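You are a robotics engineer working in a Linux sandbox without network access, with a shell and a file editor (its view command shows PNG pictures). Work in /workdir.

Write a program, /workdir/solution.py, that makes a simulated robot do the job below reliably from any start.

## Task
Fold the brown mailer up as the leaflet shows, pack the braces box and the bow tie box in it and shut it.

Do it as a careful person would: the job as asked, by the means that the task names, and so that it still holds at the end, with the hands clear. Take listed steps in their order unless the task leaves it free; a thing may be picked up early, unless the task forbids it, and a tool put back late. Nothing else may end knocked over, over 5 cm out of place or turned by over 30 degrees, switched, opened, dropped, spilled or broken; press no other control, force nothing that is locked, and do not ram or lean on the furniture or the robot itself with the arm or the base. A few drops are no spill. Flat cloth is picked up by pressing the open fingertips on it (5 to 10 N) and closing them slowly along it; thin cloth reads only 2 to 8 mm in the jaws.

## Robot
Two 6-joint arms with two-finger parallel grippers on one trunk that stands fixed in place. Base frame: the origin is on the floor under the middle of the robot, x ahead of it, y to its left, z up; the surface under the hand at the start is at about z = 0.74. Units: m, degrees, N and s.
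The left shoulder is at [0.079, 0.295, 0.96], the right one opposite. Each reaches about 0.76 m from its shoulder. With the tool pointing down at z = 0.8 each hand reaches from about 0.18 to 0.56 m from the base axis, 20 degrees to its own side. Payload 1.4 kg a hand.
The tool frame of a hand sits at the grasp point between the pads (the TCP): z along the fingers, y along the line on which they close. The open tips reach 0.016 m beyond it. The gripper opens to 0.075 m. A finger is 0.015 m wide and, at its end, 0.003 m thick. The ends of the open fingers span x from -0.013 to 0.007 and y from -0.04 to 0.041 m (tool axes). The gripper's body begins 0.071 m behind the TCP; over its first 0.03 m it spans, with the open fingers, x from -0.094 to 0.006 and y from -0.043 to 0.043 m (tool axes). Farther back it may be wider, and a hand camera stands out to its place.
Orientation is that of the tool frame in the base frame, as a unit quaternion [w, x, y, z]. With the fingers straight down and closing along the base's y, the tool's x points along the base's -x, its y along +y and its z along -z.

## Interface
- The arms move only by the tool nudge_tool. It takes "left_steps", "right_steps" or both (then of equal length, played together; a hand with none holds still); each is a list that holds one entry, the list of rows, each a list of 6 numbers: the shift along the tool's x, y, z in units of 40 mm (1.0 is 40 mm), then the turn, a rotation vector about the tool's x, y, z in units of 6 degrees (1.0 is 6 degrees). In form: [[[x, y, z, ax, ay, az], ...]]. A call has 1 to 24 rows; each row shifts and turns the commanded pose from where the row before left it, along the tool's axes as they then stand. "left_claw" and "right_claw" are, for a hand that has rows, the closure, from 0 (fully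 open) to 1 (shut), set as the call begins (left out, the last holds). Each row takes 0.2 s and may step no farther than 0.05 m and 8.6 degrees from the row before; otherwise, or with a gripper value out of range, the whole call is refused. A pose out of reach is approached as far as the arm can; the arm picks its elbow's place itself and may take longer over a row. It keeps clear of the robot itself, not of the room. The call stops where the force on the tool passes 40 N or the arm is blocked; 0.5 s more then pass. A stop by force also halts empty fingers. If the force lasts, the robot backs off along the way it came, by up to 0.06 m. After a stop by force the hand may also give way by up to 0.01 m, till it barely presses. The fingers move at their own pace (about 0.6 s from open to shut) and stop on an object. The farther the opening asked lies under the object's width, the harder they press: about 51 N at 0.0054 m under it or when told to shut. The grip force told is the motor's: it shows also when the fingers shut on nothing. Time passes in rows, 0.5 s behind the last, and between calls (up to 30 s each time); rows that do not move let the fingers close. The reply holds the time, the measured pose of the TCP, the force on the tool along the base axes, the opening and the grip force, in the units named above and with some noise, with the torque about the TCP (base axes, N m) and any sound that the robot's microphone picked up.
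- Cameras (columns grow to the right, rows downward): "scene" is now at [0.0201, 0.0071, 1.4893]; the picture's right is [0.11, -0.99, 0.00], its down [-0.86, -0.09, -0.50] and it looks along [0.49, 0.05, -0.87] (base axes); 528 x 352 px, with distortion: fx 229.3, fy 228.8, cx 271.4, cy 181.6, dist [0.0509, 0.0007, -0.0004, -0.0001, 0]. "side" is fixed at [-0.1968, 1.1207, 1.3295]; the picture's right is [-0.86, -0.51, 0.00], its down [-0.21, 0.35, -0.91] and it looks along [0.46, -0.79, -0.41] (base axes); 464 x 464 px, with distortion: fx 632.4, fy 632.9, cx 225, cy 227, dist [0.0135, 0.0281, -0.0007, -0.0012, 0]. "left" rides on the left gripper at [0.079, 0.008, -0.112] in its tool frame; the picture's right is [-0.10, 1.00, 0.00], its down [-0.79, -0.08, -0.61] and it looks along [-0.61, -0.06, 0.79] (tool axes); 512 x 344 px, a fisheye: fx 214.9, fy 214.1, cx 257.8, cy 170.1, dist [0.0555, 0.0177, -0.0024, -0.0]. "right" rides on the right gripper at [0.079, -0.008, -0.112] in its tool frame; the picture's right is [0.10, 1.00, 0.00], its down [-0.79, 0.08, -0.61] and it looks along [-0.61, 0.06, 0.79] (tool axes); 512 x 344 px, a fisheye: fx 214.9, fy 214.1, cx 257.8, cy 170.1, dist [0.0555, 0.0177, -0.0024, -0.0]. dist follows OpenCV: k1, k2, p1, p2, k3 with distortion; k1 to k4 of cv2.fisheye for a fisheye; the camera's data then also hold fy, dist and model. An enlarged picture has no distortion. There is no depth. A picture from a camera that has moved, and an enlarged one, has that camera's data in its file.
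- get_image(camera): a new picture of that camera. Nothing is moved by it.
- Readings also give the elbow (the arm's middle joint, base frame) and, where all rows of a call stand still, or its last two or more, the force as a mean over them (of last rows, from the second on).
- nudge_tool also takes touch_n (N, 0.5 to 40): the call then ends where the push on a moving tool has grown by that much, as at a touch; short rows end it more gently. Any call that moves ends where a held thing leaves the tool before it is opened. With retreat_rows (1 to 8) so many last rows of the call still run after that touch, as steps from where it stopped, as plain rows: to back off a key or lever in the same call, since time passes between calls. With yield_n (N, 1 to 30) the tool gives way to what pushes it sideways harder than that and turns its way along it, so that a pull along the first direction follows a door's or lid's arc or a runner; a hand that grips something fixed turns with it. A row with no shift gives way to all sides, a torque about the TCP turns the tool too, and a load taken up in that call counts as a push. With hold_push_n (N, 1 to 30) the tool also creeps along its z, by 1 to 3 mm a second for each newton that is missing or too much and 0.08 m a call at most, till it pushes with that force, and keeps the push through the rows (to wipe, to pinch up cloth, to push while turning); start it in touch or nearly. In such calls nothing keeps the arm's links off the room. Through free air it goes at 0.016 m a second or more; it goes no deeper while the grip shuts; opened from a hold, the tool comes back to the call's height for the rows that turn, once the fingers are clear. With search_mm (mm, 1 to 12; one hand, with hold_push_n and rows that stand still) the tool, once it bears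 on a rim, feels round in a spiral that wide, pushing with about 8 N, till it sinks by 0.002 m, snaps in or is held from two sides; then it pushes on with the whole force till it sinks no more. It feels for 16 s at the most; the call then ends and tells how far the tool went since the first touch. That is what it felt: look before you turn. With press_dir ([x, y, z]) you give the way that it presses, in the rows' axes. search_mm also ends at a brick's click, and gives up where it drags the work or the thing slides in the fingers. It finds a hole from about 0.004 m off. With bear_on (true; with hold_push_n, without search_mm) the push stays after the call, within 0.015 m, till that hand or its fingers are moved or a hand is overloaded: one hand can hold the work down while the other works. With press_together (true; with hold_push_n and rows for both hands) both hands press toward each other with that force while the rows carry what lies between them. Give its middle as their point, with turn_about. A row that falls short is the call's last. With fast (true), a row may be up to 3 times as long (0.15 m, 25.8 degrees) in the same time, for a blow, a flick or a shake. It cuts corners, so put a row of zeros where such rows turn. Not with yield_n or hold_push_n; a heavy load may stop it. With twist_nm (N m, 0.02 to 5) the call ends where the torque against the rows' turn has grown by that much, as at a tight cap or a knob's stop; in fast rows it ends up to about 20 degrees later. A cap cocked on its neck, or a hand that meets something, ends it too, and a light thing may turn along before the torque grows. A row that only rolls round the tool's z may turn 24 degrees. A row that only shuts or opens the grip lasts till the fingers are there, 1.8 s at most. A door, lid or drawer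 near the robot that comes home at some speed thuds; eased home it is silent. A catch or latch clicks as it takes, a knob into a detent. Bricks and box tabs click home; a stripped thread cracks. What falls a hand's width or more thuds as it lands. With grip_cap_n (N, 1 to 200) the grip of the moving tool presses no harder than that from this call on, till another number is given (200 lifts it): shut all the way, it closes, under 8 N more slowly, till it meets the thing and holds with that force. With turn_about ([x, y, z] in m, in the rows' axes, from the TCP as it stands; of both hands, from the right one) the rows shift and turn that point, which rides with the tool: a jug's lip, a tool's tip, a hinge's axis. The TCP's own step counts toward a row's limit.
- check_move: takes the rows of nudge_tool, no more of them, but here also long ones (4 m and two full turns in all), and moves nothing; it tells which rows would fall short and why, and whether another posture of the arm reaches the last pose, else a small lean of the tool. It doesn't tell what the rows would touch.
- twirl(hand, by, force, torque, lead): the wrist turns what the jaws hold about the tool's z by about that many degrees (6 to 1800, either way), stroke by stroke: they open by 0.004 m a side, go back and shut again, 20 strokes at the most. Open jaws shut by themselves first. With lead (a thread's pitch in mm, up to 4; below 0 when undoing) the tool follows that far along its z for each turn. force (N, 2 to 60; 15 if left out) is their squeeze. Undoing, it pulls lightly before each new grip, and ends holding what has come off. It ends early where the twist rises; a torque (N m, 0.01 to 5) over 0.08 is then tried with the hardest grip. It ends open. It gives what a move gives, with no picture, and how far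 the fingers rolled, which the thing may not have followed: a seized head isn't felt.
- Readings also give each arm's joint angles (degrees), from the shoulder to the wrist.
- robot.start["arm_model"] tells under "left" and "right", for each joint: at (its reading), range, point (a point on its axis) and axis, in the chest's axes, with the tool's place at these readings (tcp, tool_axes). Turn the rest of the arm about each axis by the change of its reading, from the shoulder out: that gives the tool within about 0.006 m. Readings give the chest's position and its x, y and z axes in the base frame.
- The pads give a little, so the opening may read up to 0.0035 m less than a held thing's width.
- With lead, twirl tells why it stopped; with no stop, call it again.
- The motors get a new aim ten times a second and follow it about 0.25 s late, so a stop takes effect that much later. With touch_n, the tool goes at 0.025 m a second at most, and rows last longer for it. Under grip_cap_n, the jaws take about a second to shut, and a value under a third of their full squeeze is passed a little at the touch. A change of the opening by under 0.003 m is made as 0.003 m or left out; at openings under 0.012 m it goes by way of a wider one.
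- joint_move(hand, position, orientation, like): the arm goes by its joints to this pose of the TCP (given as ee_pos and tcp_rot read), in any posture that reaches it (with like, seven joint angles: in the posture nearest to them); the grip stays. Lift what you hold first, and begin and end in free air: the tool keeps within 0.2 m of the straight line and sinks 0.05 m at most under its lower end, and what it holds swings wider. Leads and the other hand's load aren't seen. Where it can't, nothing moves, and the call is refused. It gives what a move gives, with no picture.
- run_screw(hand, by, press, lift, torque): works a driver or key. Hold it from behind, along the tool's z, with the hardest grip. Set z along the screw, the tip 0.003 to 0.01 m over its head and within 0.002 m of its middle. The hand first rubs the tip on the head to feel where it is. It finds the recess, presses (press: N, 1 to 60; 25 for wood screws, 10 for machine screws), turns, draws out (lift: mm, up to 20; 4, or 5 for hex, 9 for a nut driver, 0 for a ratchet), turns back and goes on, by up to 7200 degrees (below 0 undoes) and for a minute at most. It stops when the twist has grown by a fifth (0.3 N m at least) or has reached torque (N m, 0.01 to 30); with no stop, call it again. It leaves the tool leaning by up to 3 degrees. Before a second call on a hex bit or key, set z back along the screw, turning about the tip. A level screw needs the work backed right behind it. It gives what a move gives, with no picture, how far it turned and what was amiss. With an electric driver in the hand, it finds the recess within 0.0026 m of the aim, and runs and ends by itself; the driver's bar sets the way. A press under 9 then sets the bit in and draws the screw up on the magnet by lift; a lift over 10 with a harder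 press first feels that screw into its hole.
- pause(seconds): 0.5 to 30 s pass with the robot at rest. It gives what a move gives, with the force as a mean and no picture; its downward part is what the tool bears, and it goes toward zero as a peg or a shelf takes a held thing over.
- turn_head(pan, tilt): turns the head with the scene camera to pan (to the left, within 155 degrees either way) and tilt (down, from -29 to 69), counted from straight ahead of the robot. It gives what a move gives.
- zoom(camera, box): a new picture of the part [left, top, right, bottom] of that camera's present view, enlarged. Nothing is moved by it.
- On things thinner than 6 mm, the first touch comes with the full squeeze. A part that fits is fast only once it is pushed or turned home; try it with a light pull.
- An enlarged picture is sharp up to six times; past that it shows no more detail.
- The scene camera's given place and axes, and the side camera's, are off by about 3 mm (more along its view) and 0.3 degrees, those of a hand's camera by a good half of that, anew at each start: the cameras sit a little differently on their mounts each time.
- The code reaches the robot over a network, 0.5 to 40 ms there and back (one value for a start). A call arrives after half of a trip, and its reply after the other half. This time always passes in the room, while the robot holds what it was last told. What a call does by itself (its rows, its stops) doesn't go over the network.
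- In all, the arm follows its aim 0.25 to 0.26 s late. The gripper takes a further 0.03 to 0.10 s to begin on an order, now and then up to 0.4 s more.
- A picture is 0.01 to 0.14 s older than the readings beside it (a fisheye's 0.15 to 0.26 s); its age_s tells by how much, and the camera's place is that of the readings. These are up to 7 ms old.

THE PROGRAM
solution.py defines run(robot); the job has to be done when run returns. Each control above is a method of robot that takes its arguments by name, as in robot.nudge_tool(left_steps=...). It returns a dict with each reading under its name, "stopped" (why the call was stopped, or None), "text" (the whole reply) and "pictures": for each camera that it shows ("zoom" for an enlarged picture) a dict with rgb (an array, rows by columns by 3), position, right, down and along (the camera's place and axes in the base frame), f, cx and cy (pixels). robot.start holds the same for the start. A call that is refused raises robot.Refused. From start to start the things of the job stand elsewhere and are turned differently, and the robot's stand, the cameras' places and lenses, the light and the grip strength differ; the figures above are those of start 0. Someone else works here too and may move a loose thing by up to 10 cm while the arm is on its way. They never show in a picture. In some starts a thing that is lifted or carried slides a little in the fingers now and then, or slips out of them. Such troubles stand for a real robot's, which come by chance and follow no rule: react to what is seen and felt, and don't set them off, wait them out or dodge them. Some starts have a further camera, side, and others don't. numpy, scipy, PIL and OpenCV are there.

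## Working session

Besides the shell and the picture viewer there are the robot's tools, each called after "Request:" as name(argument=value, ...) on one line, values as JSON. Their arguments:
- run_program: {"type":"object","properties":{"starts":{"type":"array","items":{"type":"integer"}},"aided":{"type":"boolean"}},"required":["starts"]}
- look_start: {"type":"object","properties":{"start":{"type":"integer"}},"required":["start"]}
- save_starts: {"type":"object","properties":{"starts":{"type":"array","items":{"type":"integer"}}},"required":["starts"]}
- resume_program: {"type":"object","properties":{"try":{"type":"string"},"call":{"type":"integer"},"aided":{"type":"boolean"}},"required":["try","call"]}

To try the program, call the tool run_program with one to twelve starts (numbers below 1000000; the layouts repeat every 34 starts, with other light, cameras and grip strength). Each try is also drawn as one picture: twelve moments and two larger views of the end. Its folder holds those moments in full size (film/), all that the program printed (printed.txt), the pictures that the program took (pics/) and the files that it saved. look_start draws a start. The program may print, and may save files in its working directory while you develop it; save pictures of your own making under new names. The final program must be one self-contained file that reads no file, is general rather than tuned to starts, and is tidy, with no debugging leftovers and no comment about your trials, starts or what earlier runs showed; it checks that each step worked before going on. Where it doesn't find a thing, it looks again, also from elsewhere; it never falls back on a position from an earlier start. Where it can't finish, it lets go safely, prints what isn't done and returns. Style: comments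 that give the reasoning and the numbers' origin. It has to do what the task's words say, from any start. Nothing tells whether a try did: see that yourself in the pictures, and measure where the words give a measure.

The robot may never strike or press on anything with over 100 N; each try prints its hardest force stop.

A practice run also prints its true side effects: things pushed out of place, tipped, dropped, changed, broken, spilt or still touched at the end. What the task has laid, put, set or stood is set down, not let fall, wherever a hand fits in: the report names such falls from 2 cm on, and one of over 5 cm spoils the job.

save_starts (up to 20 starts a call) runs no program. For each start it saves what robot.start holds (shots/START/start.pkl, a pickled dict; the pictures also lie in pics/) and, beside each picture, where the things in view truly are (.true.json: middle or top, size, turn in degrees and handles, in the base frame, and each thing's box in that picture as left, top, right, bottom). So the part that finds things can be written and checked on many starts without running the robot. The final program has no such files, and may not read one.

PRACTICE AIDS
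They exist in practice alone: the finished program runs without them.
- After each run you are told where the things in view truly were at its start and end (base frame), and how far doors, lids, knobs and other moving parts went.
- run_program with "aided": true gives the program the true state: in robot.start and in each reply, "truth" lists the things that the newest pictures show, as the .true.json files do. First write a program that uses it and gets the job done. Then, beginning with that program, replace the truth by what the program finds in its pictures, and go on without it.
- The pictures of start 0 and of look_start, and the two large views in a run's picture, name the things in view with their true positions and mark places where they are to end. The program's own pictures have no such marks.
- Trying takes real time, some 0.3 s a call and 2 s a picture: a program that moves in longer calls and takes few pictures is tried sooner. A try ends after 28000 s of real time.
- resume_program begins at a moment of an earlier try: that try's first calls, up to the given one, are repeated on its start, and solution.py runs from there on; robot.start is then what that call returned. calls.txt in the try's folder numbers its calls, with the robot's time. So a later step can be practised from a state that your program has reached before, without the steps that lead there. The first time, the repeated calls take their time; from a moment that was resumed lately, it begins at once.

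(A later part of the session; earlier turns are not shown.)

```bash
cd /workdir && cat src/geom.py src/mailer.py src/arm.py
```

```text
import re
import numpy as np
import cv2
from scipy.ndimage import map_coordinates
from scipy.optimize import least_squares, minimize
from scipy.spatial.transform import Rotation

# Lengths are in mm and angles in degrees, except in the robot's own calls.
TABLE = 740.0
HANDS = ("left", "right")
UP = np.array([0.0, 0.0, 1.0])


def vec(*v):
    return np.array(v, float)


def unit(v):
    v = np.asarray(v, float)
    return v / np.linalg.norm(v)


def cos(a):
    return np.cos(np.radians(a))


def sin(a):
    return np.sin(np.radians(a))


def rot(v):
    """Rotation matrix of a rotation vector in degrees."""
    return cv2.Rodrigues(np.radians(np.asarray(v, float)))[0]


def rotvec(R):
    return np.degrees(cv2.Rodrigues(np.ascontiguousarray(R))[0].ravel())


def square_up(M):
    U, _, V = np.linalg.svd(M)
    return U @ V


def axes(z, x):
    """The frame with this z whose x is nearest to the x given."""
    z = unit(z)
    x = unit(np.asarray(x, float) - z * np.dot(x, z))
    return np.c_[x, np.cross(z, x), z]


def wrap(a):
    return (a + 180) % 360 - 180


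class Pose:
    def __init__(self, p=(0, 0, 0), R=np.eye(3)):
        self.p, self.R = np.array(p, float), np.array(R, float)

    def __mul__(self, other):
        if isinstance(other, Pose):
            return Pose(self.p + self.R @ other.p, self.R @ other.R)
        return self.p + np.asarray(other, float) @ self.R.T

    def inv(self):
        return Pose(-self.R.T @ self.p, self.R.T)

    def shifted(self, d):
        return Pose(self.p + d, self.R)

    def towards(self, other, t):
        return Pose(self.p + t * (other.p - self.p), self.R @ rot(t * rotvec(self.R.T @ other.R)))

    @property
    def yaw(self):
        return np.degrees(np.arctan2(self.R[1, 0], self.R[0, 0]))


def on_table(x, y, yaw):
    return Pose((x, y, TABLE), rot((0, 0, yaw)))


def turn_about(point, v):
    R = rot(v)
    return Pose(point - R @ np.asarray(point, float), R)
from geom import *
# ---
# The mailer as measured in pictures of the flat blank. Its frame: the origin lies under the middle of
# the floor, y runs toward the lid, x to the right. For each panel: the panel it hangs on, the way it
# runs from its crease, the crease's distance from the origin, and the outline. Only the right half is
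# listed: a panel that spans the middle gives half its outline, the others have a mirrored twin.
CARD = 3.0
LAYOUT = {
    "floor": (None, None, 0, [(93.3, -56.5), (93.3, 56.5)]),
    "front": ("floor", (0, -1), 56.5, [(89.8, -116.8), (89.8, -56.5)]),
    "back": ("floor", (0, 1), 56.5, [(89.8, 56.5), (89.8, 117.5)]),
    "lid": ("back", (0, 1), 117.5, [(82, 117.5), (82, 227.2)]),
    "tuck": ("lid", (0, 1), 227.2, [(77, 227.2), (77, 258), (74, 269), (66, 277), (55, 280)]),
    "front ear": ("front", (1, 0), 89.8, [(89.8, -114.8), (116, -113), (141, -98.5), (141, -62.5), (137.5, -58.8), (89.8, -58.8)]),
    "back ear": ("back", (1, 0), 89.8, [(89.8, 58.8), (137.5, 58.8), (141, 62.5), (141, 98.5), (116, 113), (89.8, 114.8)]),
    "wing": ("lid", (1, 0), 82, [(82, 119.5), (95, 122), (110, 132), (122, 146), (133, 165), (133, 201), (82, 219)]),
    "outer wall": ("floor", (1, 0), 93.3, [(93.3, -57.7), (154.3, -57.7), (154.3, 57.7), (93.3, 57.7)]),
    "wall top": ("outer wall", (1, 0), 154.3, [(154.3, -54), (161.1, -54), (161.1, 54), (154.3, 54)]),
    "inner wall": ("wall top", (1, 0), 161.1, [(161.1, -54), (218, -50.5), (218, 50.5), (161.1, 54)]),
}


def build_panels():
    """name -> (parent, a point on the crease, the crease's axis, the outline anticlockwise)."""
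    panels = {}
    for name, (parent, way, distance, outline) in LAYOUT.items():
        way, right = vec(*way or (0, 1), 0), np.array(outline, float)
        left = right[::-1] * (-1, 1)
        if way[0] == 0:
            halves = [(name, parent, way, np.vstack([right, left]))]
        else:
            halves = [(f"{hand} {name}", parent if parent in panels else f"{hand} {parent}", w, o)
                      for hand, w, o in (("right", way, right), ("left", -way, left))]
        for key, above, w, o in halves:
            panels[key] = (above, w * distance + UP * CARD / 2, np.cross(w, UP), o)
    return panels


PANELS = build_panels()


def panel_poses(folds):
    """Each panel's displacement from its flat place, for these crease angles (0 where left out)."""
    poses = {None: Pose()}
    for name, (parent, point, axis, _) in PANELS.items():
        poses[name] = poses[parent] * turn_about(point, axis * folds[name]) if folds.get(name) else poses[parent]
    return poses


def slab(outline, thickness):
    """Points round the lower and upper rim of a convex plate, close enough to follow a fisheye's bending."""
    outline = np.asarray(outline, float)
    rim = np.vstack([np.linspace(a, b, int(np.linalg.norm(b - a) / 40) + 1, endpoint=False)
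                     for a, b in zip(outline, np.roll(outline, -1, 0))])
    return np.vstack([np.c_[rim, np.full(len(rim), z)] for z in (0, thickness)])


PLATES = {name: slab(panel[3], CARD) for name, panel in PANELS.items()}


def mailer_shape(folds):
    poses = panel_poses(folds)
    return [poses[name] * plate for name, plate in PLATES.items()]


# The two things to pack: length, width and height.
GOODS = {"braces box": (120, 52, 18), "bow tie box": (110, 55, 18)}


def goods_shape(name):
    length, width, height = GOODS[name]
    return [slab(np.array([(1, 1), (-1, 1), (-1, -1), (1, -1)]) * (length / 2, width / 2), height)]
from geom import *
# ---
TIP = vec(1.5, 0, 16)  # the middle of the finger ends, in the tool's frame
JOINTS = [0, 1, 3, 4, 5, 6]  # the third of the seven entries is a dummy
STIFFNESS = vec(300, 350, 300, 14, 14, 9)  # N m per rad, from force readings against lag
# Error model of an arm, as (mean, spread): joint zeros, camera mount (shift, turn),
# shoulder mount (shift, turn) and the give of four joints per N m of their own weight.
ERROR_MEAN = np.r_[np.zeros(6), 0, 0, 1, 0, -0.1, 0, 0, 0, -2.5, 0, -1.05, 0, 0.03, 0.12, 0.53, 0.85]
ERROR_SPREAD = np.r_[1, 1, 1, 2.5, 2.5, 2.5, 2, 2, 2, .15, .15, .15, 6, 4, 2, .2, .3, .2, .03, .06, .12, .2]


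class Arm:
    def __init__(self, name, start):
        model, chest = start["arm_model"][name], 1000 * vec(*start["chest position"])
        self.name, self.side = name, 1 if name == "left" else -1
        self.zero = np.array(model["at"])[JOINTS]
        self.low, self.high = np.array(model["range"])[JOINTS].T
        self.points = 1000 * np.array(model["point"])[JOINTS] + chest
        self.axes = np.array([unit(model["axis"][j]) for j in JOINTS])
        self.tool = Pose(1000 * np.array(model["tcp"]) + chest, square_up(np.array(model["tool_axes"]).T))
        self.error = ERROR_MEAN.copy()

    def chain(self, q):
        R, t, A, P = np.eye(3), np.zeros(3), np.zeros((6, 3)), np.zeros((6, 3))
        for j, turn in enumerate(self.axes * (q - self.zero)[:, None]):
            A[j], P[j] = R @ self.axes[j], R @ self.points[j] + t
            R = R @ rot(turn)
            t = P[j] - R @ self.points[j]
        return Pose(t, R) * self.tool, A, P

    def solve(self, pose, q, rounds=40):
        """Joint angles for a pose, and by how much it is missed (mm; 1 degree counts as 2.6)."""
        for _ in range(rounds):
            now, A, P = self.chain(q)
            e = np.r_[pose.p - now.p, 150 * np.radians(rotvec(pose.R @ now.R.T))]
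            if e @ e < 1e-3:
                break
            J = np.vstack([np.cross(A, now.p - P).T, 150 * A.T])
            dq = np.degrees(np.linalg.solve(J.T @ J + 10 * np.eye(6), J.T @ e))
            q = np.clip(q + dq * min(1, 25 / np.abs(dq).max()), self.low - 10, self.high + 10)
        return q, np.linalg.norm(e)

    def weight_torque(self, q):
        tool, A, P = self.chain(q)
        centres = np.vstack([(P[1:5] + P[2:6]) / 2, tool * (-35, 0, -100)])
        masses = vec(1.4, 1.0, 0.45, 0.4, 0.75)
        return vec(*[A[j] @ np.cross(masses[j - 1:] @ (centres[j - 1:] - P[j]), -9.81e-3 * UP) for j in range(1, 5)])

    def bend(self, torque, error):
        return error[:6] + np.r_[0, error[18:] * torque, 0]

    def mount(self, error):
        return turn_about(self.points[0], error[15:18]).shifted(error[12:15])

    def true_pose(self, q, error=None, torque=None):
        error = self.error if error is None else error
        torque = self.weight_torque(q) if torque is None else torque
        return self.mount(error) * self.chain(q + self.bend(torque, error))[0]

    def joints_for(self, pose, q):
        """The readings at which the tool truly is at this pose, and the miss."""
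        q, miss = self.solve(self.mount(self.error).inv() * pose, q)
        return q - self.bend(self.weight_torque(q), self.error), miss

    def margin(self, q):
        return min((q - self.low).min(), (self.high - q).min())

    def first_guess(self, pose):
        d = pose.p - self.points[0]
        return vec(np.degrees(np.arctan2(d[1], d[0])) * self.axes[0, 2], 35, 85, 60, 90, 0)

    def ease(self, pose):
        """How far, in degrees or mm, the arm stays from its limits and from the robot's shoulder plate."""
        q, miss = self.joints_for(pose, self.first_guess(pose))
        # The camera and the wrist, with their radii; the plate ends at x = 160 and lies between z = 834 and 900.
        x, _, z = (pose * [(84, 0, -118), (-44, 0, -165), (-44, 0, -240)]).T
        plate = np.hypot(np.maximum(x - 160, 0), np.maximum(abs(z - 867) - 33, 0)) - (25, 50, 50)
        # Below 32 degrees of bend the elbow is too near straight to follow a path.
        return min(self.margin(q), q[2] - 32, plate.min()) - 100 * (miss > 1)

    def give(self, q, force):
        """Joint lead with which the finger ends push with this force."""
        tool, A, P = self.chain(q)
        return np.degrees(np.cross(A, tool * TIP - P) @ force / 1000 / STIFFNESS)

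    def read(self, reply):
        w, x, y, z = reply[self.name + "_tcp_rot"]
        reading = Pose(1000 * vec(*reply[self.name + "_ee_pos"]), Rotation.from_quat([x, y, z, w]).as_matrix())
        self.reading = reading
        self.q = self.solve(reading, np.array(reply[self.name + "_joint angles"])[JOINTS])[0]
        self.force = vec(*reply[self.name + "_ft_force"])
        self.gap = 1000 * reply[self.name + "_finger_gap"]

    @property
    def pose(self):
        return self.true_pose(self.q)


class Stopped(Exception):
    pass


class Hands:
    """Moves the arms along paths given in true poses."""
    clicks = 0

    def __init__(self, robot):
        self.robot = robot
        self.arms = {h: Arm(h, robot.start) for h in HANDS}
        for arm in self.arms.values():
            arm.read(robot.start)
            self.forget_aim(arm)

    def forget_aim(self, arm):
        arm.command, arm.aim, arm.aim_q, arm.push = arm.reading, arm.pose, arm.q, np.zeros(3)

    def call(self, name, **arguments):
        reply = getattr(self.robot, name)(**arguments)
        self.clicks += len(re.findall(r"\bclick\b", "".join(re.findall("heard:.*", reply["text"]))))
        if "left_ee_pos" in reply:
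            for arm in self.arms.values():
                arm.read(reply)
        return reply

    def jump(self, hand, pose):
        arm = self.arms[hand]
        q, _ = arm.joints_for(pose, arm.first_guess(pose))
        command = arm.chain(q)[0]
        x, y, z, w = Rotation.from_matrix(command.R).as_quat()
        reply = self.call("joint_move", hand=hand, position=(command.p / 1000).tolist(), orientation=[w, x, y, z],
                          like=np.insert(q, 2, 0).tolist())
        arm.command, arm.aim, arm.aim_q, arm.push = command, pose, q, np.zeros(3)
        return reply

    def move(self, paths, step=25, turn=7, gaps={}, carrying=False, **options):
        """paths: for each hand a list of poses or of (pose, force); the hands pass their n-th entries together."""
        paths = {h: [w if isinstance(w, tuple) else (w, np.zeros(3)) for w in (p if isinstance(p, list) else [p])]
                 for h, p in paths.items()}
        rows = {h: [] for h in paths}
        last = {h: (self.arms[h].aim, self.arms[h].push) for h in paths}
        q = {h: self.arms[h].aim_q for h in paths}
        for i in range(max(map(len, paths.values()))):
            goal = {h: p[min(i, len(p) - 1)] for h, p in paths.items()}
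            n = max(max(np.linalg.norm(goal[h][0].p - last[h][0].p) / step,
                        np.linalg.norm(rotvec(last[h][0].R.T @ goal[h][0].R)) / turn,
                        np.linalg.norm(goal[h][1] - last[h][1]) / 3, 1) for h in paths)
            n = int(np.ceil(n - 1e-6))
            for h in paths:
                arm, shift = self.arms[h], Pose(TIP)
                for t in np.arange(1, n + 1) / n:
                    pose = (last[h][0] * shift).towards(goal[h][0] * shift, t) * shift.inv()
                    push = (1 - t) * last[h][1] + t * np.asarray(goal[h][1], float)
                    q[h], miss = arm.joints_for(pose, q[h])
                    if miss > 1 or arm.margin(q[h]) < -1:
                        raise Stopped(f"the {h} hand cannot reach there {q[h].round()} {miss:.1f}")
                    rows[h].append((arm.chain(q[h] + arm.give(q[h], push))[0], pose, q[h], push))
            last = goal
        first, restarts = 0, 0
        while first < len(rows[h]):
            arguments = dict(options)
            for h in paths:
                arm, steps = self.arms[h], []
                for command, arm.aim, arm.aim_q, arm.push in rows[h][first:first + 24]:
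                    d = arm.command.inv() * command
                    steps.append(np.r_[d.p / 40, rotvec(d.R) / 6].tolist())
                    arm.command = command
                arguments[h + "_steps"] = [steps]
                if h in gaps:
                    arguments[h + "_claw"] = float(np.clip(1 - gaps[h] / 75, 0, 1))
            reply = self.call("nudge_tool", **arguments)
            if not reply["stopped"]:
                first += 24
                continue
            for h in paths:
                self.forget_aim(self.arms[h])
            # Card that springs off the fingers counts as a lost load and halts the call; unless carrying, go on.
            row = re.search(r"row (\d+).*held thing left", reply["stopped"])
            if carrying or not row or restarts > 3:
                break
            first, restarts = first + int(row[1]) - 1, restarts + 1
        return reply
```

```bash
cd /workdir && cat src/see.py dev/harness.py dev/dbg.py dev/L dev/dry.py dev/ev.py dev/g.py
```

```text
from arm import *
from mailer import *
# ---
def ramp(value, zero, one):
    return np.clip((value - zero) / (one - zero), 0, 1)


class Camera:
    def __init__(self, picture):
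        self.rgb, self.model, self.dist = picture["rgb"], picture.get("model"), picture.get("dist")
        self.f = vec(picture["f"], picture.get("fy", picture["f"]))
        self.centre = vec(picture["cx"], picture["cy"])
        self.pose = Pose(1000 * np.asarray(picture["position"]),
                         square_up(np.c_[picture["right"], picture["down"], picture["along"]]))
        smooth = cv2.GaussianBlur(self.rgb.astype(np.float32), (0, 0), 0.7) + 2
        red, self.green, blue = smooth.transpose(2, 0, 1)
        self.green_red, self.blue_red, blue_green = self.green / red, blue / red, blue / self.green
        # Ratios of channels do not change with the light. Green to red is about 0.5 on the table, 0.8 on the
        # card and 1.0 on white; blue to green is 0.7 on the card, 0.9 on white and 1.4 on the blue box.
        self.table = ramp(self.green_red, 0.68, 0.58)
        other, table_green = 1 - self.table, np.average(self.green, weights=self.table + 1e-6)
        self.looks_like = {"mailer": other * ramp(blue_green, 0.9, 0.83) * ramp(self.green_red, 1, 0.93),
                           "braces box": other * ramp(blue_green, 0.78, 0.85) * ramp(self.green / table_green, 1.1, 1.5),
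                           "bow tie box": other * ramp(blue_green, 1.02, 1.15)}

    def project(self, points, pose=None):
        x, y, z = ((pose or self.pose).inv() * np.atleast_2d(points)).T
        d = self.dist
        if self.model == "fisheye":
            r = np.hypot(x, y) + 1e-9
            t = np.arctan2(r, z)
            k = t * np.polyval([d[3], d[2], d[1], d[0], 1], t * t) / r
            u, v = x * k, y * k
        else:
            u, v = x / np.maximum(z, 1), y / np.maximum(z, 1)
            if d is not None:
                r2 = u * u + v * v
                k = np.polyval([d[4], d[1], d[0], 1], r2)
                u, v = (u * k + 2 * d[2] * u * v + d[3] * (r2 + 2 * u * u),
                        v * k + d[2] * (r2 + 2 * v * v) + 2 * d[3] * u * v)
        return self.centre + self.f * np.c_[u, v]

    def inside(self, uv, border=4):
        return (uv > border).all(-1) & (uv < vec(*self.rgb.shape[1::-1]) - 1 - border).all(-1)

    def sample(self, image, uv):
        return map_coordinates(image, [uv[..., 1], uv[..., 0]], order=1, mode="nearest")

    def cover(self, shape, pose):
        """The share of each pixel that a shape, a list of convex solids, covers at this pose."""
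        mask = np.zeros(self.green.shape, np.uint8)
        uv = np.clip(self.project(pose * np.vstack(shape)), -2000, 2000)
        for part in np.split((16 * uv).astype(np.int32), np.cumsum([len(s) for s in shape[:-1]], dtype=int)):
            cv2.fillConvexPoly(mask, cv2.convexHull(part), 255, cv2.LINE_AA, 4)
        return mask.astype(np.float32) / 255

    def plan(self, image, height):
        """The picture laid out on a level plane, on the grid of PLAN."""
        uv = self.project(np.c_[PLAN.reshape(-1, 2), np.full(PLAN[..., 0].size, height)]).reshape(PLAN.shape)
        return self.sample(image, uv) * self.inside(uv, 1)

    def search(self, name, shape):
        """Where a flat thing lies: the place at which most of its top has its colour and most of its rim is table."""
        height, best = TABLE + shape[0][:, 2].max(), (0, None)
        own, table = self.plan(self.looks_like[name], height), self.plan(self.table, height)
        half = int(max(np.hypot(*s[:, :2].T).max() for s in shape) / GRID) + 7
        own, table = (np.pad(layer, half).astype(np.float32) for layer in (own, table))
        for yaw in range(0, 360 if len(shape) > 1 else 180, 6):
            top = np.zeros((2 * half + 1, 2 * half + 1), np.float32)
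            for part in shape:
                cells = np.round((part @ rot(yaw * UP).T)[:, 1::-1] / GRID + half).astype(np.int32)
                cv2.fillConvexPoly(top, cv2.convexHull(cells), 1)
            rim = cv2.dilate(top, np.ones((11, 11))) - cv2.dilate(top, np.ones((3, 3)))
            score = (cv2.matchTemplate(own - table / 4, top / top.sum(), cv2.TM_CCORR).clip(0)
                     * cv2.matchTemplate(table, rim / rim.sum(), cv2.TM_CCORR))
            if score.max() > best[0]:
                best = score.max(), on_table(*PLAN[np.unravel_index(score.argmax(), score.shape)], yaw)
        return best

    def fit(self, name, place, guess, steps):
        """The numbers for which place(numbers), a shape and its pose, covers most of the thing and least table."""
        gain, guess, steps = self.looks_like[name] - self.table, np.array(guess, float), np.array(steps, float)
        for size in (1, 0.3):
            simplex = size * np.vstack([np.zeros(len(guess)), np.eye(len(guess))])
            result = minimize(lambda x: -np.vdot(gain, self.cover(*place(guess + x * steps))), simplex[0],
                              method="Nelder-Mead", options=dict(initial_simplex=simplex, xatol=0.02, fatol=3))
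            guess = guess + result.x * steps
        return guess


GRID = 4
PLAN = np.stack(np.meshgrid(np.arange(100., 900, GRID), np.arange(-800., 800, GRID), indexing="ij"), -1)

# The straight cuts of the blank's right half, front to back, and its floor slots.
CUTS = [[(11, -116.8), (89.8, -116.8)], [(89.8, -114.8), (116, -113), (141, -98.5), (141, -62.5)],
        [(141, -57.7), (154.3, -57.7)], [(154.3, -54), (218, -50.5), (218, -42)], [(218, -16), (218, 16)],
        [(218, 42), (218, 50.5), (154.3, 54)], [(154.3, 57.7), (141, 57.7)],
        [(141, 62.5), (141, 98.5), (116, 113), (91, 114.8)],
        [(95, 122), (110, 132), (122, 146), (133, 165), (133, 201), (82, 219), (82, 227)],
        [(77, 228), (77, 258)], [(55, 280), (0, 280)],
        [(84, 17.7), (84, 41.2)], [(88, 41.2), (88, 17.7)], [(84, -41.2), (84, -17.7)], [(88, -17.7), (88, -41.2)]]


def outline_samples(spacing=4):
    """Points on the flat blank's upper rim and the rim's direction there (card on the left)."""
    points, directions = [], []
    for cut in CUTS:
        for a, b in zip(np.array(cut[:-1], float), np.array(cut[1:], float)):
            length, d = np.linalg.norm(b - a), unit(b - a)
            for t in np.linspace(2, length - 2, max(2, int(length / spacing))):
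                x, y = a + t * d
                points += [(x, y, CARD), (-x, y, CARD)]
                directions += [(d[0], d[1], 0), (d[0], -d[1], 0)]
    return np.array(points), np.array(directions)


def find_rim(cam, uv, normal, reach):
    """Along each normal, the step from brown card to red table: its offset in px, and whether there is one."""
    t = np.arange(-reach - 3, reach + 3.01, 0.5)
    line = uv[:, None] + normal[:, None] * t[:, None]
    g, gr, br = (cam.sample(image, line) for image in (cam.green, cam.green_red, cam.blue_red))
    card = (gr > 0.68) & (gr < 0.97) & (br > 0.35) & (br < 0.8)
    drop = np.zeros_like(g)
    drop[:, 6:-6] = (g[:, 4:-8] - g[:, 8:-4]) / (g[:, 4:-8] + 10) * (
        card[:, :-12] & card[:, 2:-10] & ((gr[:, 12:] < 0.66) | (gr[:, 10:-2] < 0.66) | (g[:, 10:-2] < 0.55 * g[:, 2:-10])))
    red_beyond = np.cumsum((gr < 0.62)[:, ::-1], 1)[:, ::-1] > 0
    score = drop * red_beyond * np.exp(-0.25 * (t / reach) ** 2)
    i, k = np.arange(len(uv)), np.clip(score.argmax(1), 3, len(t) - 4)
    near = np.arange(-2, 3)
    w = np.maximum([g[i, k + j - 1] - g[i, k + j + 1] for j in near], 0) ** 2
    return t[k] + 0.5 * near @ w / (w.sum(0) + 1e-9), (score.max(1) > 0.1) & cam.inside(uv)


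def nudged(pose, x):
    return Pose(pose.p + x[:3], rot(x[3:]) @ pose.R)


def locate_camera(cam, guess, reaches=(24, 16, 10, 6, 4, 3, 3), samples=outline_samples()):
    """The camera's pose in the flat blank's frame, its information matrix and the counts of fitting and found rim points."""
    points, directions = samples
    x, prior = np.zeros(6), np.diag(1 / vec(10, 10, 10, 3.5, 3.5, 3.5) ** 2)
    for reach in reaches:
        pose = nudged(guess, x)
        uv = cam.project(points, pose)
        along = cam.project(points + directions, pose) - uv
        normal = np.c_[-along[:, 1], along[:, 0]] / np.linalg.norm(along, axis=1)[:, None]
        offset, found = find_rim(cam, uv, normal, reach)
        found &= (pose.inv() * points)[:, 2] > 20
        if found.sum() < 20:
            return guess, np.eye(6), 0, 0
        seen = (uv + normal * offset[:, None])[found]

        def misfit(x):
            return ((cam.project(points[found], nudged(guess, x)) - seen) * normal[found]).sum(1)

        for scale in (0.3, 0.3, 0.15, 0.15):
            r = misfit(x)
            J = np.array([(misfit(x + 0.01 * e) - r) / 0.01 for e in np.eye(6)]).T
            w = 1 / (1 + (r / (scale * reach)) ** 2)
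            information = J.T @ (J * w[:, None])
            x = x - np.linalg.solve(information + 0.15 * reach * prior, J.T @ (w * r) + 0.15 * reach * prior @ x)
    return nudged(guess, x), information, int((np.abs(misfit(x)) < 1).sum()), int(found.sum())


class Sight:
    """A hand camera's picture with the posture it was taken in."""

    def __init__(self, arm, picture):
        self.arm, self.cam, self.q, self.torque = arm, Camera(picture), arm.q, arm.weight_torque(arm.q)
        self.on_tool = arm.chain(arm.q)[0].inv() * self.cam.pose
        self.cam.pose = self.camera_pose(arm.error)

    def camera_pose(self, error):
        mount = Pose(self.on_tool.p + error[6:9], rot(error[9:12]) @ self.on_tool.R)
        return self.arm.true_pose(self.q, error, self.torque) * mount

    def match(self, blank):
        """Fits the flat blank's outline, starting over from turned guesses where the first does not hold."""
        guess, best = blank.inv() * self.camera_pose(self.arm.error), (None, None, 0, 0)
        for x in np.vstack([np.zeros(3), 3 * np.eye(3), -3 * np.eye(3)]):
            best = max(best, locate_camera(self.cam, nudged(guess, np.r_[0, 0, 0, x])), key=lambda fit: fit[2])
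            if best[2] > max(100, 0.85 * best[3]):
                self.on_blank = best[0]
                noise = 0.25 * np.linalg.inv(best[1]) + np.diag(vec(.4, .4, .4, .08, .08, .08) ** 2)
                self.weight = np.linalg.cholesky(np.linalg.inv(noise)).T
                return True
        return False

    def misfit(self, error, blank):
        expected = blank.inv() * self.camera_pose(error)
        return self.weight @ np.r_[self.on_blank.p - expected.p, rotvec(self.on_blank.R @ expected.R.T)]


def calibrate(arms, sights, blank):
    """Both arms' errors and the blank's place from pictures of the blank."""
    n, start = len(ERROR_MEAN), vec(blank.p[0], blank.p[1], blank.yaw)

    def unpack(x):
        return {h: ERROR_MEAN + ERROR_SPREAD * x[i * n:i * n + n] for i, h in enumerate(HANDS)}, on_table(*start + 10 * x[-3:])

    def misfit(x):
        errors, place = unpack(x)
        return np.concatenate([s.misfit(errors[s.arm.name], place) for s in sights] + [x])

    x = np.concatenate([(arms[h].error - ERROR_MEAN) / ERROR_SPREAD for h in HANDS] + [np.zeros(3)])
    fit = least_squares(misfit, x, method="lm", xtol=1e-3, ftol=1e-3)
    errors, blank = unpack(fit.x)
    for h in HANDS:
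        arms[h].error = errors[h]
    return blank, fit.cost
import sys,os,pickle,re,builtins; sys.path[:0]=['/workdir/src','/workdir/dev']
import dbg
from dbg import log,Spy,start_no
from fold import *
def drive(robot,steps,resume=None):
    """steps: names of Job methods or functions of the job; resume=(try,checkpoint)"""
    r=Spy(robot); builtins.log=log; builtins.R=r
    if resume:
        n,j=pickle.load(open(f'/workdir/runs/{resume[0]}/ck_{resume[1]}.pkl','rb')); r.n=n; j.hands.robot=r
        if 'dry' in os.getcwd(): robot.load(j)
    else: j=Folder(r)
    builtins.J=j
    if 'dry' in os.getcwd():
        import drypatch; drypatch.patch(Job)
    for st in steps:
        f,a=(st[0],st[1:]) if isinstance(st,tuple) else (st,())
        name='_'.join([f if isinstance(f,str) else f.__name__,*map(str,a)]).replace(' ','')
        try: getattr(j,f)(*a) if isinstance(f,str) else f(j,*a)
        except Stopped as e:
            import traceback; log('STOPPED',name,e,[f'{x.name}:{x.lineno}' for x in traceback.extract_tb(e.__traceback__)][1:-1]); 
            if 'dry' in os.getcwd(): print('STOPPED',name,e,[f'{x.name}:{x.lineno}' for x in traceback.extract_tb(e.__traceback__)][1:-1])
            return
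        j.hands.robot=None; pickle.dump((r.n,j),open(f'ck_{name}.pkl','wb')); j.hands.robot=r
        log('==',name,'call',r.n,'t',round(r.last.get('time',0)))
def A(*ks): return ' '.join(f"{k}={R.a(k):.1f}" for k in ks if any(dbg.AB.get(n)==k for n in R.T))
def handsnap(hand,name,P,rad):
    if 'dry' in os.getcwd(): return
    s=J.hand_view(hand); c=s.cam; P=J.box*vec(*P); u,v=c.project(P)[0]; r=rad*c.f[0]/np.linalg.norm(P-c.pose.p); H,W=c.rgb.shape[:2]
    p=R.zoom(camera=hand,box=[float(max(0,u-1.5*r)),float(max(0,v-r)),float(min(W,u+1.5*r)),float(min(H,v+r))])['pictures']['zoom']; cv2.imwrite(name+'.png',p['rgb'][:,:,::-1])
def T(*ks):
    t=R.T.get('brown mailer')
    return (f"[{t['centre'][0]*1000:.0f},{t['centre'][1]*1000:.0f},{t['centre'][2]*1000-741:.0f} y{t['yaw']:.0f} t{t['tilt']}] " if t else '')+' '.join(f"{k}={R.a(k):.0f}" for k in ks if any(dbg.AB.get(n)==k for n in R.T))
def snap(name,cam='side',P=(0,0,50),rad=170):
    if 'dry' not in os.getcwd(): R.snap(cam,None if cam in HANDS else J.box*vec(*P),rad,name)
builtins.T=T; builtins.A=A; builtins.snap=snap
import sys,os,json,pickle,re; sys.path.insert(0,'/workdir/src')
from see import *
np.set_printoptions(precision=1,suppress=True,linewidth=200)
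LOG=open('log.txt','w')
def log(*a): print(*a,file=LOG,flush=True)
AB={'front wall':'F','back wall':'B','lid':'lid','tuck flap':'tuck'}
for s_,c_ in (('left','l'),('right','r')):
    for n_,a_ in (('front ear','fe'),('back ear','be'),('outer wall','o'),('wall top','t'),('inner wall','i'),('lid wing','w')): AB[s_+' '+n_]=c_+a_
class Spy:
    """wraps the robot: keeps truth, logs odd replies"""
    watch=True
    def __init__(s,r):
        s.r=r; s.start={**pickle.load(open(f'/workdir/shots/{start_no()%34}/start.pkl','rb')),**r.start} if 'arm_model' not in r.start else r.start; s.Refused=r.Refused; s.n=0; s.T={}; s.seen=[]; s.note(r.start); s.cams={}; s.last=r.start
    def note(s,r):
        if 'truth' in r:
            s.seen=[t['name'].replace('brown mailer ','') for t in r['truth']]
            s.T.update(zip(s.seen,r['truth']))
    def __getattr__(s,name):
        def f(**k):
            b=s.T.get('brown mailer'); s.n+=1; r=getattr(s.r,name)(**k); s.note(r); c=s.T.get('brown mailer')
            if b and c and s.watch:
                d=1000*(np.array(c['centre'])-b['centre'])
                if np.linalg.norm(d)>4 or abs(wrap(c['yaw']-b['yaw']))>2:
                    import inspect; log('   ~~',s.n,name,d.round(),c['yaw']-b['yaw'],'/'.join(f'{f.function}:{f.lineno}' for f in inspect.stack()[::-1] if f.filename.endswith(('job.py','fold.py','pack.py')) and f.function!='go'))
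            if name in('nudge_tool','joint_move','pause'):
                s.last=r
                ex=[l for l in r['text'].split('\n') if l.strip() and not l.startswith(('time','left_','right_','chest','head','left joints','right joints','stops so far'))]
                if 'held thing' in (r['stopped'] or '') and len(ex)<2: return r
                if ex or r['stopped']: log('   >>',s.n,(r['stopped'] or '')[:70],[e[:90] for e in ex if not e.startswith('stopped')])
            return r
        return f
    def A(s,*ks):
        d={AB[n]:s.T[n]['now'] for n in s.seen if n in AB}
        return ' '.join(f"{k}={d[k]:.0f}" if k in d else k+'=?' for k in (ks or sorted(d)))
    def a(s,k):
        return [s.T[n]['now'] for n in s.T if AB.get(n)==k][0]
    def box(s):
        t=s.T['brown mailer']; return f"c={np.array(t['centre'])*1000} yaw={t['yaw']} tilt={t['tilt']}"
    def snap(s,cam,P=None,rad=150,name=None):
        if cam not in s.cams or P is None or cam in HANDS: p=s.get_image(camera=cam)['pictures'][cam]; s.cams[cam]=Camera(p)
        if P is not None:
            c=s.cams[cam]; u,v=c.project(P)[0]; r=rad*c.f[0]/np.linalg.norm(P-c.pose.p); H,W=c.rgb.shape[:2]; w=r*W/H
            p=s.zoom(camera=cam,box=[float(max(0,u-w)),float(max(0,v-r)),float(min(W,u+w)),float(min(H,v+r))])['pictures']['zoom']
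        if name: cv2.imwrite(name+'.png',p['rgb'][:,:,::-1])
        return p
def start_no(): return int(re.search(r'start(\d+)',os.getcwd()).group(1))
DOWN=np.diag([-1.,1,-1])
def rest(h): return Pose((300,420*(1 if h=='left' else -1),1000),DOWN)
def views(arm,B,n=8):
    C=[]
    for dx,dy in ((-60,60),(40,60),(-60,-40),(40,-40),(0,0)):
        for yaw in range(-160,161,40):
            for tilt in ((0,0),(0,35),(35,0),(-35,0),(0,-25)):
                R=rot((0,0,yaw))@DOWN@rot((*tilt,0)); P=Pose(B.p+(dx,dy*arm.side,110),R)
                c=P*(79,0,-112); al=R@(-0.61,0,0.79)
                if al[2]>-0.55 or np.linalg.norm(c+al*(TABLE-c[2])/al[2]-B*(0,30,0))>120 or (P*(-44,0,-190))[0]<240: continue
                q,miss=arm.joints_for(P,arm.first_guess(P))
                if miss<1 and arm.margin(q)>8: C.append((q,P))
    Q=np.array([c[0] for c in C])*(2,2,2,1,1,.5); I=[int(np.argmin(np.linalg.norm(Q-Q.mean(0),axis=1)))]
    while len(I)<n: I.append(int(np.argmax(np.linalg.norm(Q[:,None]-Q[I],axis=2).min(1))))
    return [C[i][1] for i in sorted(I,key=lambda i:C[i][0][5])]
def setup(robot):
    r=Spy(robot); H=Hands(r); f=f'/workdir/dev/cal{start_no()}.pkl'
    for h in HANDS: H.jump(h,rest(h))
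    if 'dry' in os.getcwd() and not os.path.exists(f):
        t=r.T['brown mailer']; return r,H,on_table(t['centre'][0]*1000,t['centre'][1]*1000,t['yaw'])
    if not os.path.exists(f):
        t=r.T['brown mailer']; B=on_table(t['centre'][0]*1000,t['centre'][1]*1000,t['yaw']); S=[]
        for h in HANDS:
            for P in views(H.arms[h],B):
                H.jump(h,P); H.call('pause',seconds=0.5); s=Sight(H.arms[h],H.call('get_image',camera=h)['pictures'][h])
                if s.match(B): S.append(s)
            H.jump(h,rest(h))
        B,cost=calibrate(H.arms,S,B); log('cal',len(S),cost,B.p,B.yaw)
        pickle.dump(({h:H.arms[h].error for h in HANDS},B),open(f,'wb'))
    e,B=pickle.load(open(f,'rb'))
    for h in HANDS: H.arms[h].error=e[h]; H.jump(h,rest(h))
    return r,H,B
TIP=vec(1.5,0,16)
def at(B,p,z,x,off=TIP):
    R=B.R@axes(z,x); return Pose(B*p-R@vec(*off),R)
def where(H,h,B,off=TIP): return B.inv()*(H.arms[h].pose*vec(*off))
#!/bin/bash
cd /workdir; d=$(ls -d runs/* | sort -t/ -k2 -n | tail -1); cat $d/log.txt | cut -c1-${W:-220}; grep -A40 Traceback $d/printed.txt | grep -E "^  File|Error|Refused" | tail -6 | cut -c1-150
exit 0
"""dry run of solution.py against a perfect kinematic robot (reach check only)"""
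import sys,os,pickle,runpy; sys.path.insert(0,'/workdir/src')
sys.path.insert(0,'/workdir/dev')
from body import *
import inspect
n=int(sys.argv[1]); d=f'/tmp/dry_start{n}'; os.makedirs(d,exist_ok=True); os.chdir(d)
SEEN=set(); HM=float(os.environ.get('HM',25))
import builtins
from body import _F
_TR={}; _HP=hand_points(0)
def card(c,skip):
    J=builtins.J
    if not hasattr(J,'box'): return 99,''
    key=tuple(sorted(J.folds.items()))
    if key not in _TR:
        T=panel_poses(J.folds); _TR[key]=(cKDTree(card_cloud(J.folds)),np.concatenate([[k]*len(FILL[k]) for k in PANELS]))
    m=np.ones(len(c),bool); m[:NF]=np.r_[_F[:,2],_F[:,2]]<=16-skip
    d,i=_TR[key][0].query(J.box.inv()*c[m],distance_upper_bound=60); k=d.argmin()
    n=np.nonzero(m)[0][k]; part='finger' if n<NF else 'wrist' if n>=len(_HP) else 'cam' if _HP[n,0]>10 else 'body'
    return (d[k],str(_TR[key][1][i[k]])+'/'+part) if d[k]<60 else (99,'')
def tell(bad):
    if bad:
        ln='/'.join(f'{f.function}:{f.lineno}' for f in inspect.stack()[::-1] if f.filename.endswith(('job.py','fold.py','pack.py')) and f.function not in('go',))
        if (ln,tuple(bad)) not in SEEN: print(ln,bad); SEEN.add((ln,tuple(bad)))
CM=float(os.environ.get('CM',10))
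class Dry:
    Refused=Exception
    def __init__(s):
        s.start=pickle.load(open(f'/workdir/shots/{n}/start.pkl','rb')); s.A={h:Arm(h,s.start) for h in HANDS}
        import json; T=json.load(open(f'/workdir/shots/{n}/pics/000_scene.true.json')); s.start['truth']=T if isinstance(T,list) else T['things']
        s.state=dict(s.start,stopped=None,text='')
        for a in s.A.values(): a.read(s.start)
    def load(s,j):
        for h in HANDS: s.A[h].error=j.arms[h].error; s.A[h].gap=j.arms[h].gap; s.put(h,j.arms[h].command,j.arms[h].q); s.state[h+'_finger_gap']=j.arms[h].gap/1000
    def put(s,h,P,q=None):
        a=s.A[h]; a.q=a.solve(P,a.q if q is None else q)[0]; a.reading=P; x,y,z,w=Rotation.from_matrix(P.R).as_quat()
        s.state.update({h+'_ee_pos':P.p/1000,h+'_tcp_rot':[w,x,y,z],h+'_joint angles':np.insert(a.q,2,0)})
    def joint_move(s,hand,position,orientation,like):
        w,x,y,z=orientation; q=np.array(like)[JOINTS]
        if s.A[hand].margin(q)<0: print('JUMP out of range',hand,q.round())
        a=s.A[hand]; o=s.A['left' if hand=='right' else 'right']; oc=cKDTree(cloud(o,o.q,o.gap)); C=[cloud(a,a.q+t*(q-a.q),a.gap) for t in np.linspace(0,1,16)]
        d,name=min(card(c,0) for c in C); hh=min(oc.query(c,distance_upper_bound=80)[0].min() for c in C)
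        tell({k:round(v) for k,v,lim in (('JUMP '+name,d,20),('JUMP hands',hh,30)) if v<lim})
        s.put(hand,Pose(1000*vec(*position),Rotation.from_quat([x,y,z,w]).as_matrix()),q); return s.state
    def nudge_tool(s,**k):
        s.state["text"]="heard: click" if k.get("grip_cap_n")==13 else ""
        for h in HANDS:
            if h+'_claw' in k: s.A[h].gap=75*(1-k[h+'_claw']); s.state[h+'_finger_gap']=s.A[h].gap/1000
        n=max(len(k.get(h+'_steps',[[]])[0]) for h in HANDS); worst={}
        for i in range(n):
            for h in HANDS:
                if h+'_steps' in k: row=k[h+'_steps'][0][i]; s.put(h,s.A[h].reading*Pose(40*vec(*row[:3]),rot(6*vec(*row[3:]))))
            if i%3==0 or i==n-1:
                C={h:cloud(s.A[h],s.A[h].q,s.A[h].gap) for h in HANDS}
                for h in HANDS:
                    if h+'_steps' in k: d,name=card(C[h],40); worst['@'+name]=min(worst.get('@'+name,1e9),d)
                c=clear(C); c.update({h[0]+'joint':2.5*min(s.A[h].margin(s.A[h].q),s.A[h].q[2]-32) for h in HANDS})
                for a,b in c.items(): worst[a]=min(worst.get(a,1e9),b)
        bad={a:round(b/(2.5 if 'joint' in a else 1)) for a,b in worst.items() if b<(3 if 'table' in a else CM if '@' in a else HM if a=='hands' else 15)}
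        tell(bad)
        return s.state
    def zoom(s,**k): return dict(s.state,pictures={'zoom':s.start['pictures']['scene']})
    def __getattr__(s,name): return lambda **k:s.state
runpy.run_path('/workdir/solution.py')['run'](Dry()); print('dry ok')
import sys,itertools; sys.path[:0]=['/workdir/src','/workdir/dev']
from body import *
from body import _F
from fold import *
class Fake: start=START
j=Folder(Fake())
def tree(folds,names=None): return cKDTree(card_cloud(folds,names))
def rt(hand,way,tr,gap=0,skip=28):
    P=way[0] if isinstance(way,tuple) else way
    return rate(j.box,P,[tr] if tr else [],gap,hand,skip)
def worst(rs):
    if any(r is None for r in rs): return None
    return {k:min(r[k] for r in rs) for k in ('j','tab','plat','card')}
def sc(r,card=1): return min(r['j']*2,r['tab'],r['plat'],r['card']*2*card)
def cl(hand,way,gap=0):
    a=ARMS[hand]; P=way[0] if isinstance(way,tuple) else way; return cloud(a,a.joints_for(P,a.first_guess(P))[0],gap)
def apart(a,b): return cKDTree(a).query(b)[0].min()
W=dict(j=2,tab=1,plat=1,card=2,h=0.8)
def frame(ways,tr,gaps={},skip=28):
    """ways: hand -> way; margins of one moment"""
    out={}; C={}
    for h,w in ways.items():
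        a=ARMS[h]; P=w[0] if isinstance(w,tuple) else w; q,miss=a.joints_for(P,a.first_guess(P))
        c=C[h]=cloud(a,q,gaps.get(h,0)); m=np.ones(len(c),bool); m[:NF]=np.r_[_F[:,2],_F[:,2]]<16-(skip[h] if isinstance(skip,dict) else skip)
        t=tr[h] if isinstance(tr,dict) else tr
        out[h[0]+'j']=min(a.margin(q),q[2]-30)-miss; out[h[0]+'tab']=c[NF:,2].min()-TABLE
        out[h[0]+'plat']=np.hypot(np.maximum(c[:,0]-160,0),np.maximum(np.abs(c[:,2]-867)-33,0)).min()
        if t: out[h[0]+'card']=t.query(j.box.inv()*c[m],distance_upper_bound=40)[0].clip(0,40).min()
    if len(C)==2: out['_h']=cKDTree(C['left']).query(C['right'],distance_upper_bound=70)[0].clip(0,70).min()
    return out
def total(fr):
    v=np.array([x*W[k[1:]] for f in fr for k,x in f.items()]); return -6*np.log(np.exp(-(v-v.min())/6).sum())+v.min()
def report(fr): return {k:[int(f[k]) for f in fr if k in f] for k in dict.fromkeys(k for f in fr for k in f) if min(f[k] for f in fr if k in f)*W[k[1:]]<40}
def optimise(f,start,bounds,secs=40,seed=0):
    import time; t=time.time(); rng=np.random.default_rng(seed); lo,hi=np.array(bounds,float).T; x=np.array(start,float); s=total(f(*x)); n=0
    while time.time()-t<secs:
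        k=0.35*(1-(time.time()-t)/secs)+0.03; y=np.clip(x+k*(hi-lo)*rng.normal(size=len(x))*(rng.random(len(x))<0.35),lo,hi).round(); v=total(f(*y)); n+=1
        if v>s: x,s=y,v
    print(round(s,1),n,x.astype(int).tolist(),report(f(*x))); return x
from e import *
def wing(w,lid,first,last,u=33,r=45,out=0):
    fr=panel_poses(st(lid=lid,right_wing=w))['right wing']; t,y,ro=vec(*first)+(vec(*last)-first)*ramp(w,0,140)
    return j.way('right',fr*(82+u,117.5+r,-3)+(out,0,0),t,0,y,ro)
if sys.argv[1]=='w':
    K=[(-15,-35),(0,-35),(45,-28),(90,-32),(125,-40),(152,-45)]; TT={k:tree(st(lid=k[1],right_wing=max(0,k[0]),tuck=85,left_wing=90)) for k in K}
    TH=tree(st(lid=-25,left_wing=90,tuck=85),['left wing','lid','tuck'])
    def f(*x):
        fr=[frame({'left':grip('left',x[6]),'right':wing(*k,x[:3],x[3:6])},{'left':TH,'right':TT[k]},skip=28) for k in K]
        return fr+[frame({'right':wing(*K[0],x[:3],x[3:6],out=35)},TT[K[0]])]
    optimise(f,(55,-20,20,50,25,0,-12),[(30,80),(-50,0),(-90,90),(30,80),(-10,50),(-90,90),(-25,0)],60)
else:
    def fork(lid,tilt,lean,x,roll,r,gap=66):
        p=panel_poses(st(lid=lid))['lid']*(x,117.5+r,0)
        R=j.box.R@rot((0,tilt,0))@rot((lean,0,0))@axes(-UP,(roll,0,0)); P=j.box*p-j.box.R@rot((0,tilt,0))@rot((lean,0,0))@(0,gap/2,0)
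        return Pose(P-R@TIP,R)
    K=[(-35,55),(0,70),(30,70),(60,50),(80,45),(90,45)]; TT={k:tree(st(lid=k[0],tuck=100,left_wing=90,right_wing=90),[p for p in PANELS if p not in('lid','tuck')]) for k in K}
    for roll in (1,-1):
      for hr in (0,92,-88):
        def f(t,x,ht,hl,hy):
            return [frame({'left':j.way('left',(92,hy,64),ht,hl,0,hr),'right':fork(k[0],t,0,x,roll,k[1])},{'left':TT[k],'right':None},{'right':66},skip=20) for k in K]
        print(roll,hr); optimise(f,(25,30,25,20,-20),[(0,40),(0,50),(10,45),(0,40),(-40,20)],12)
```

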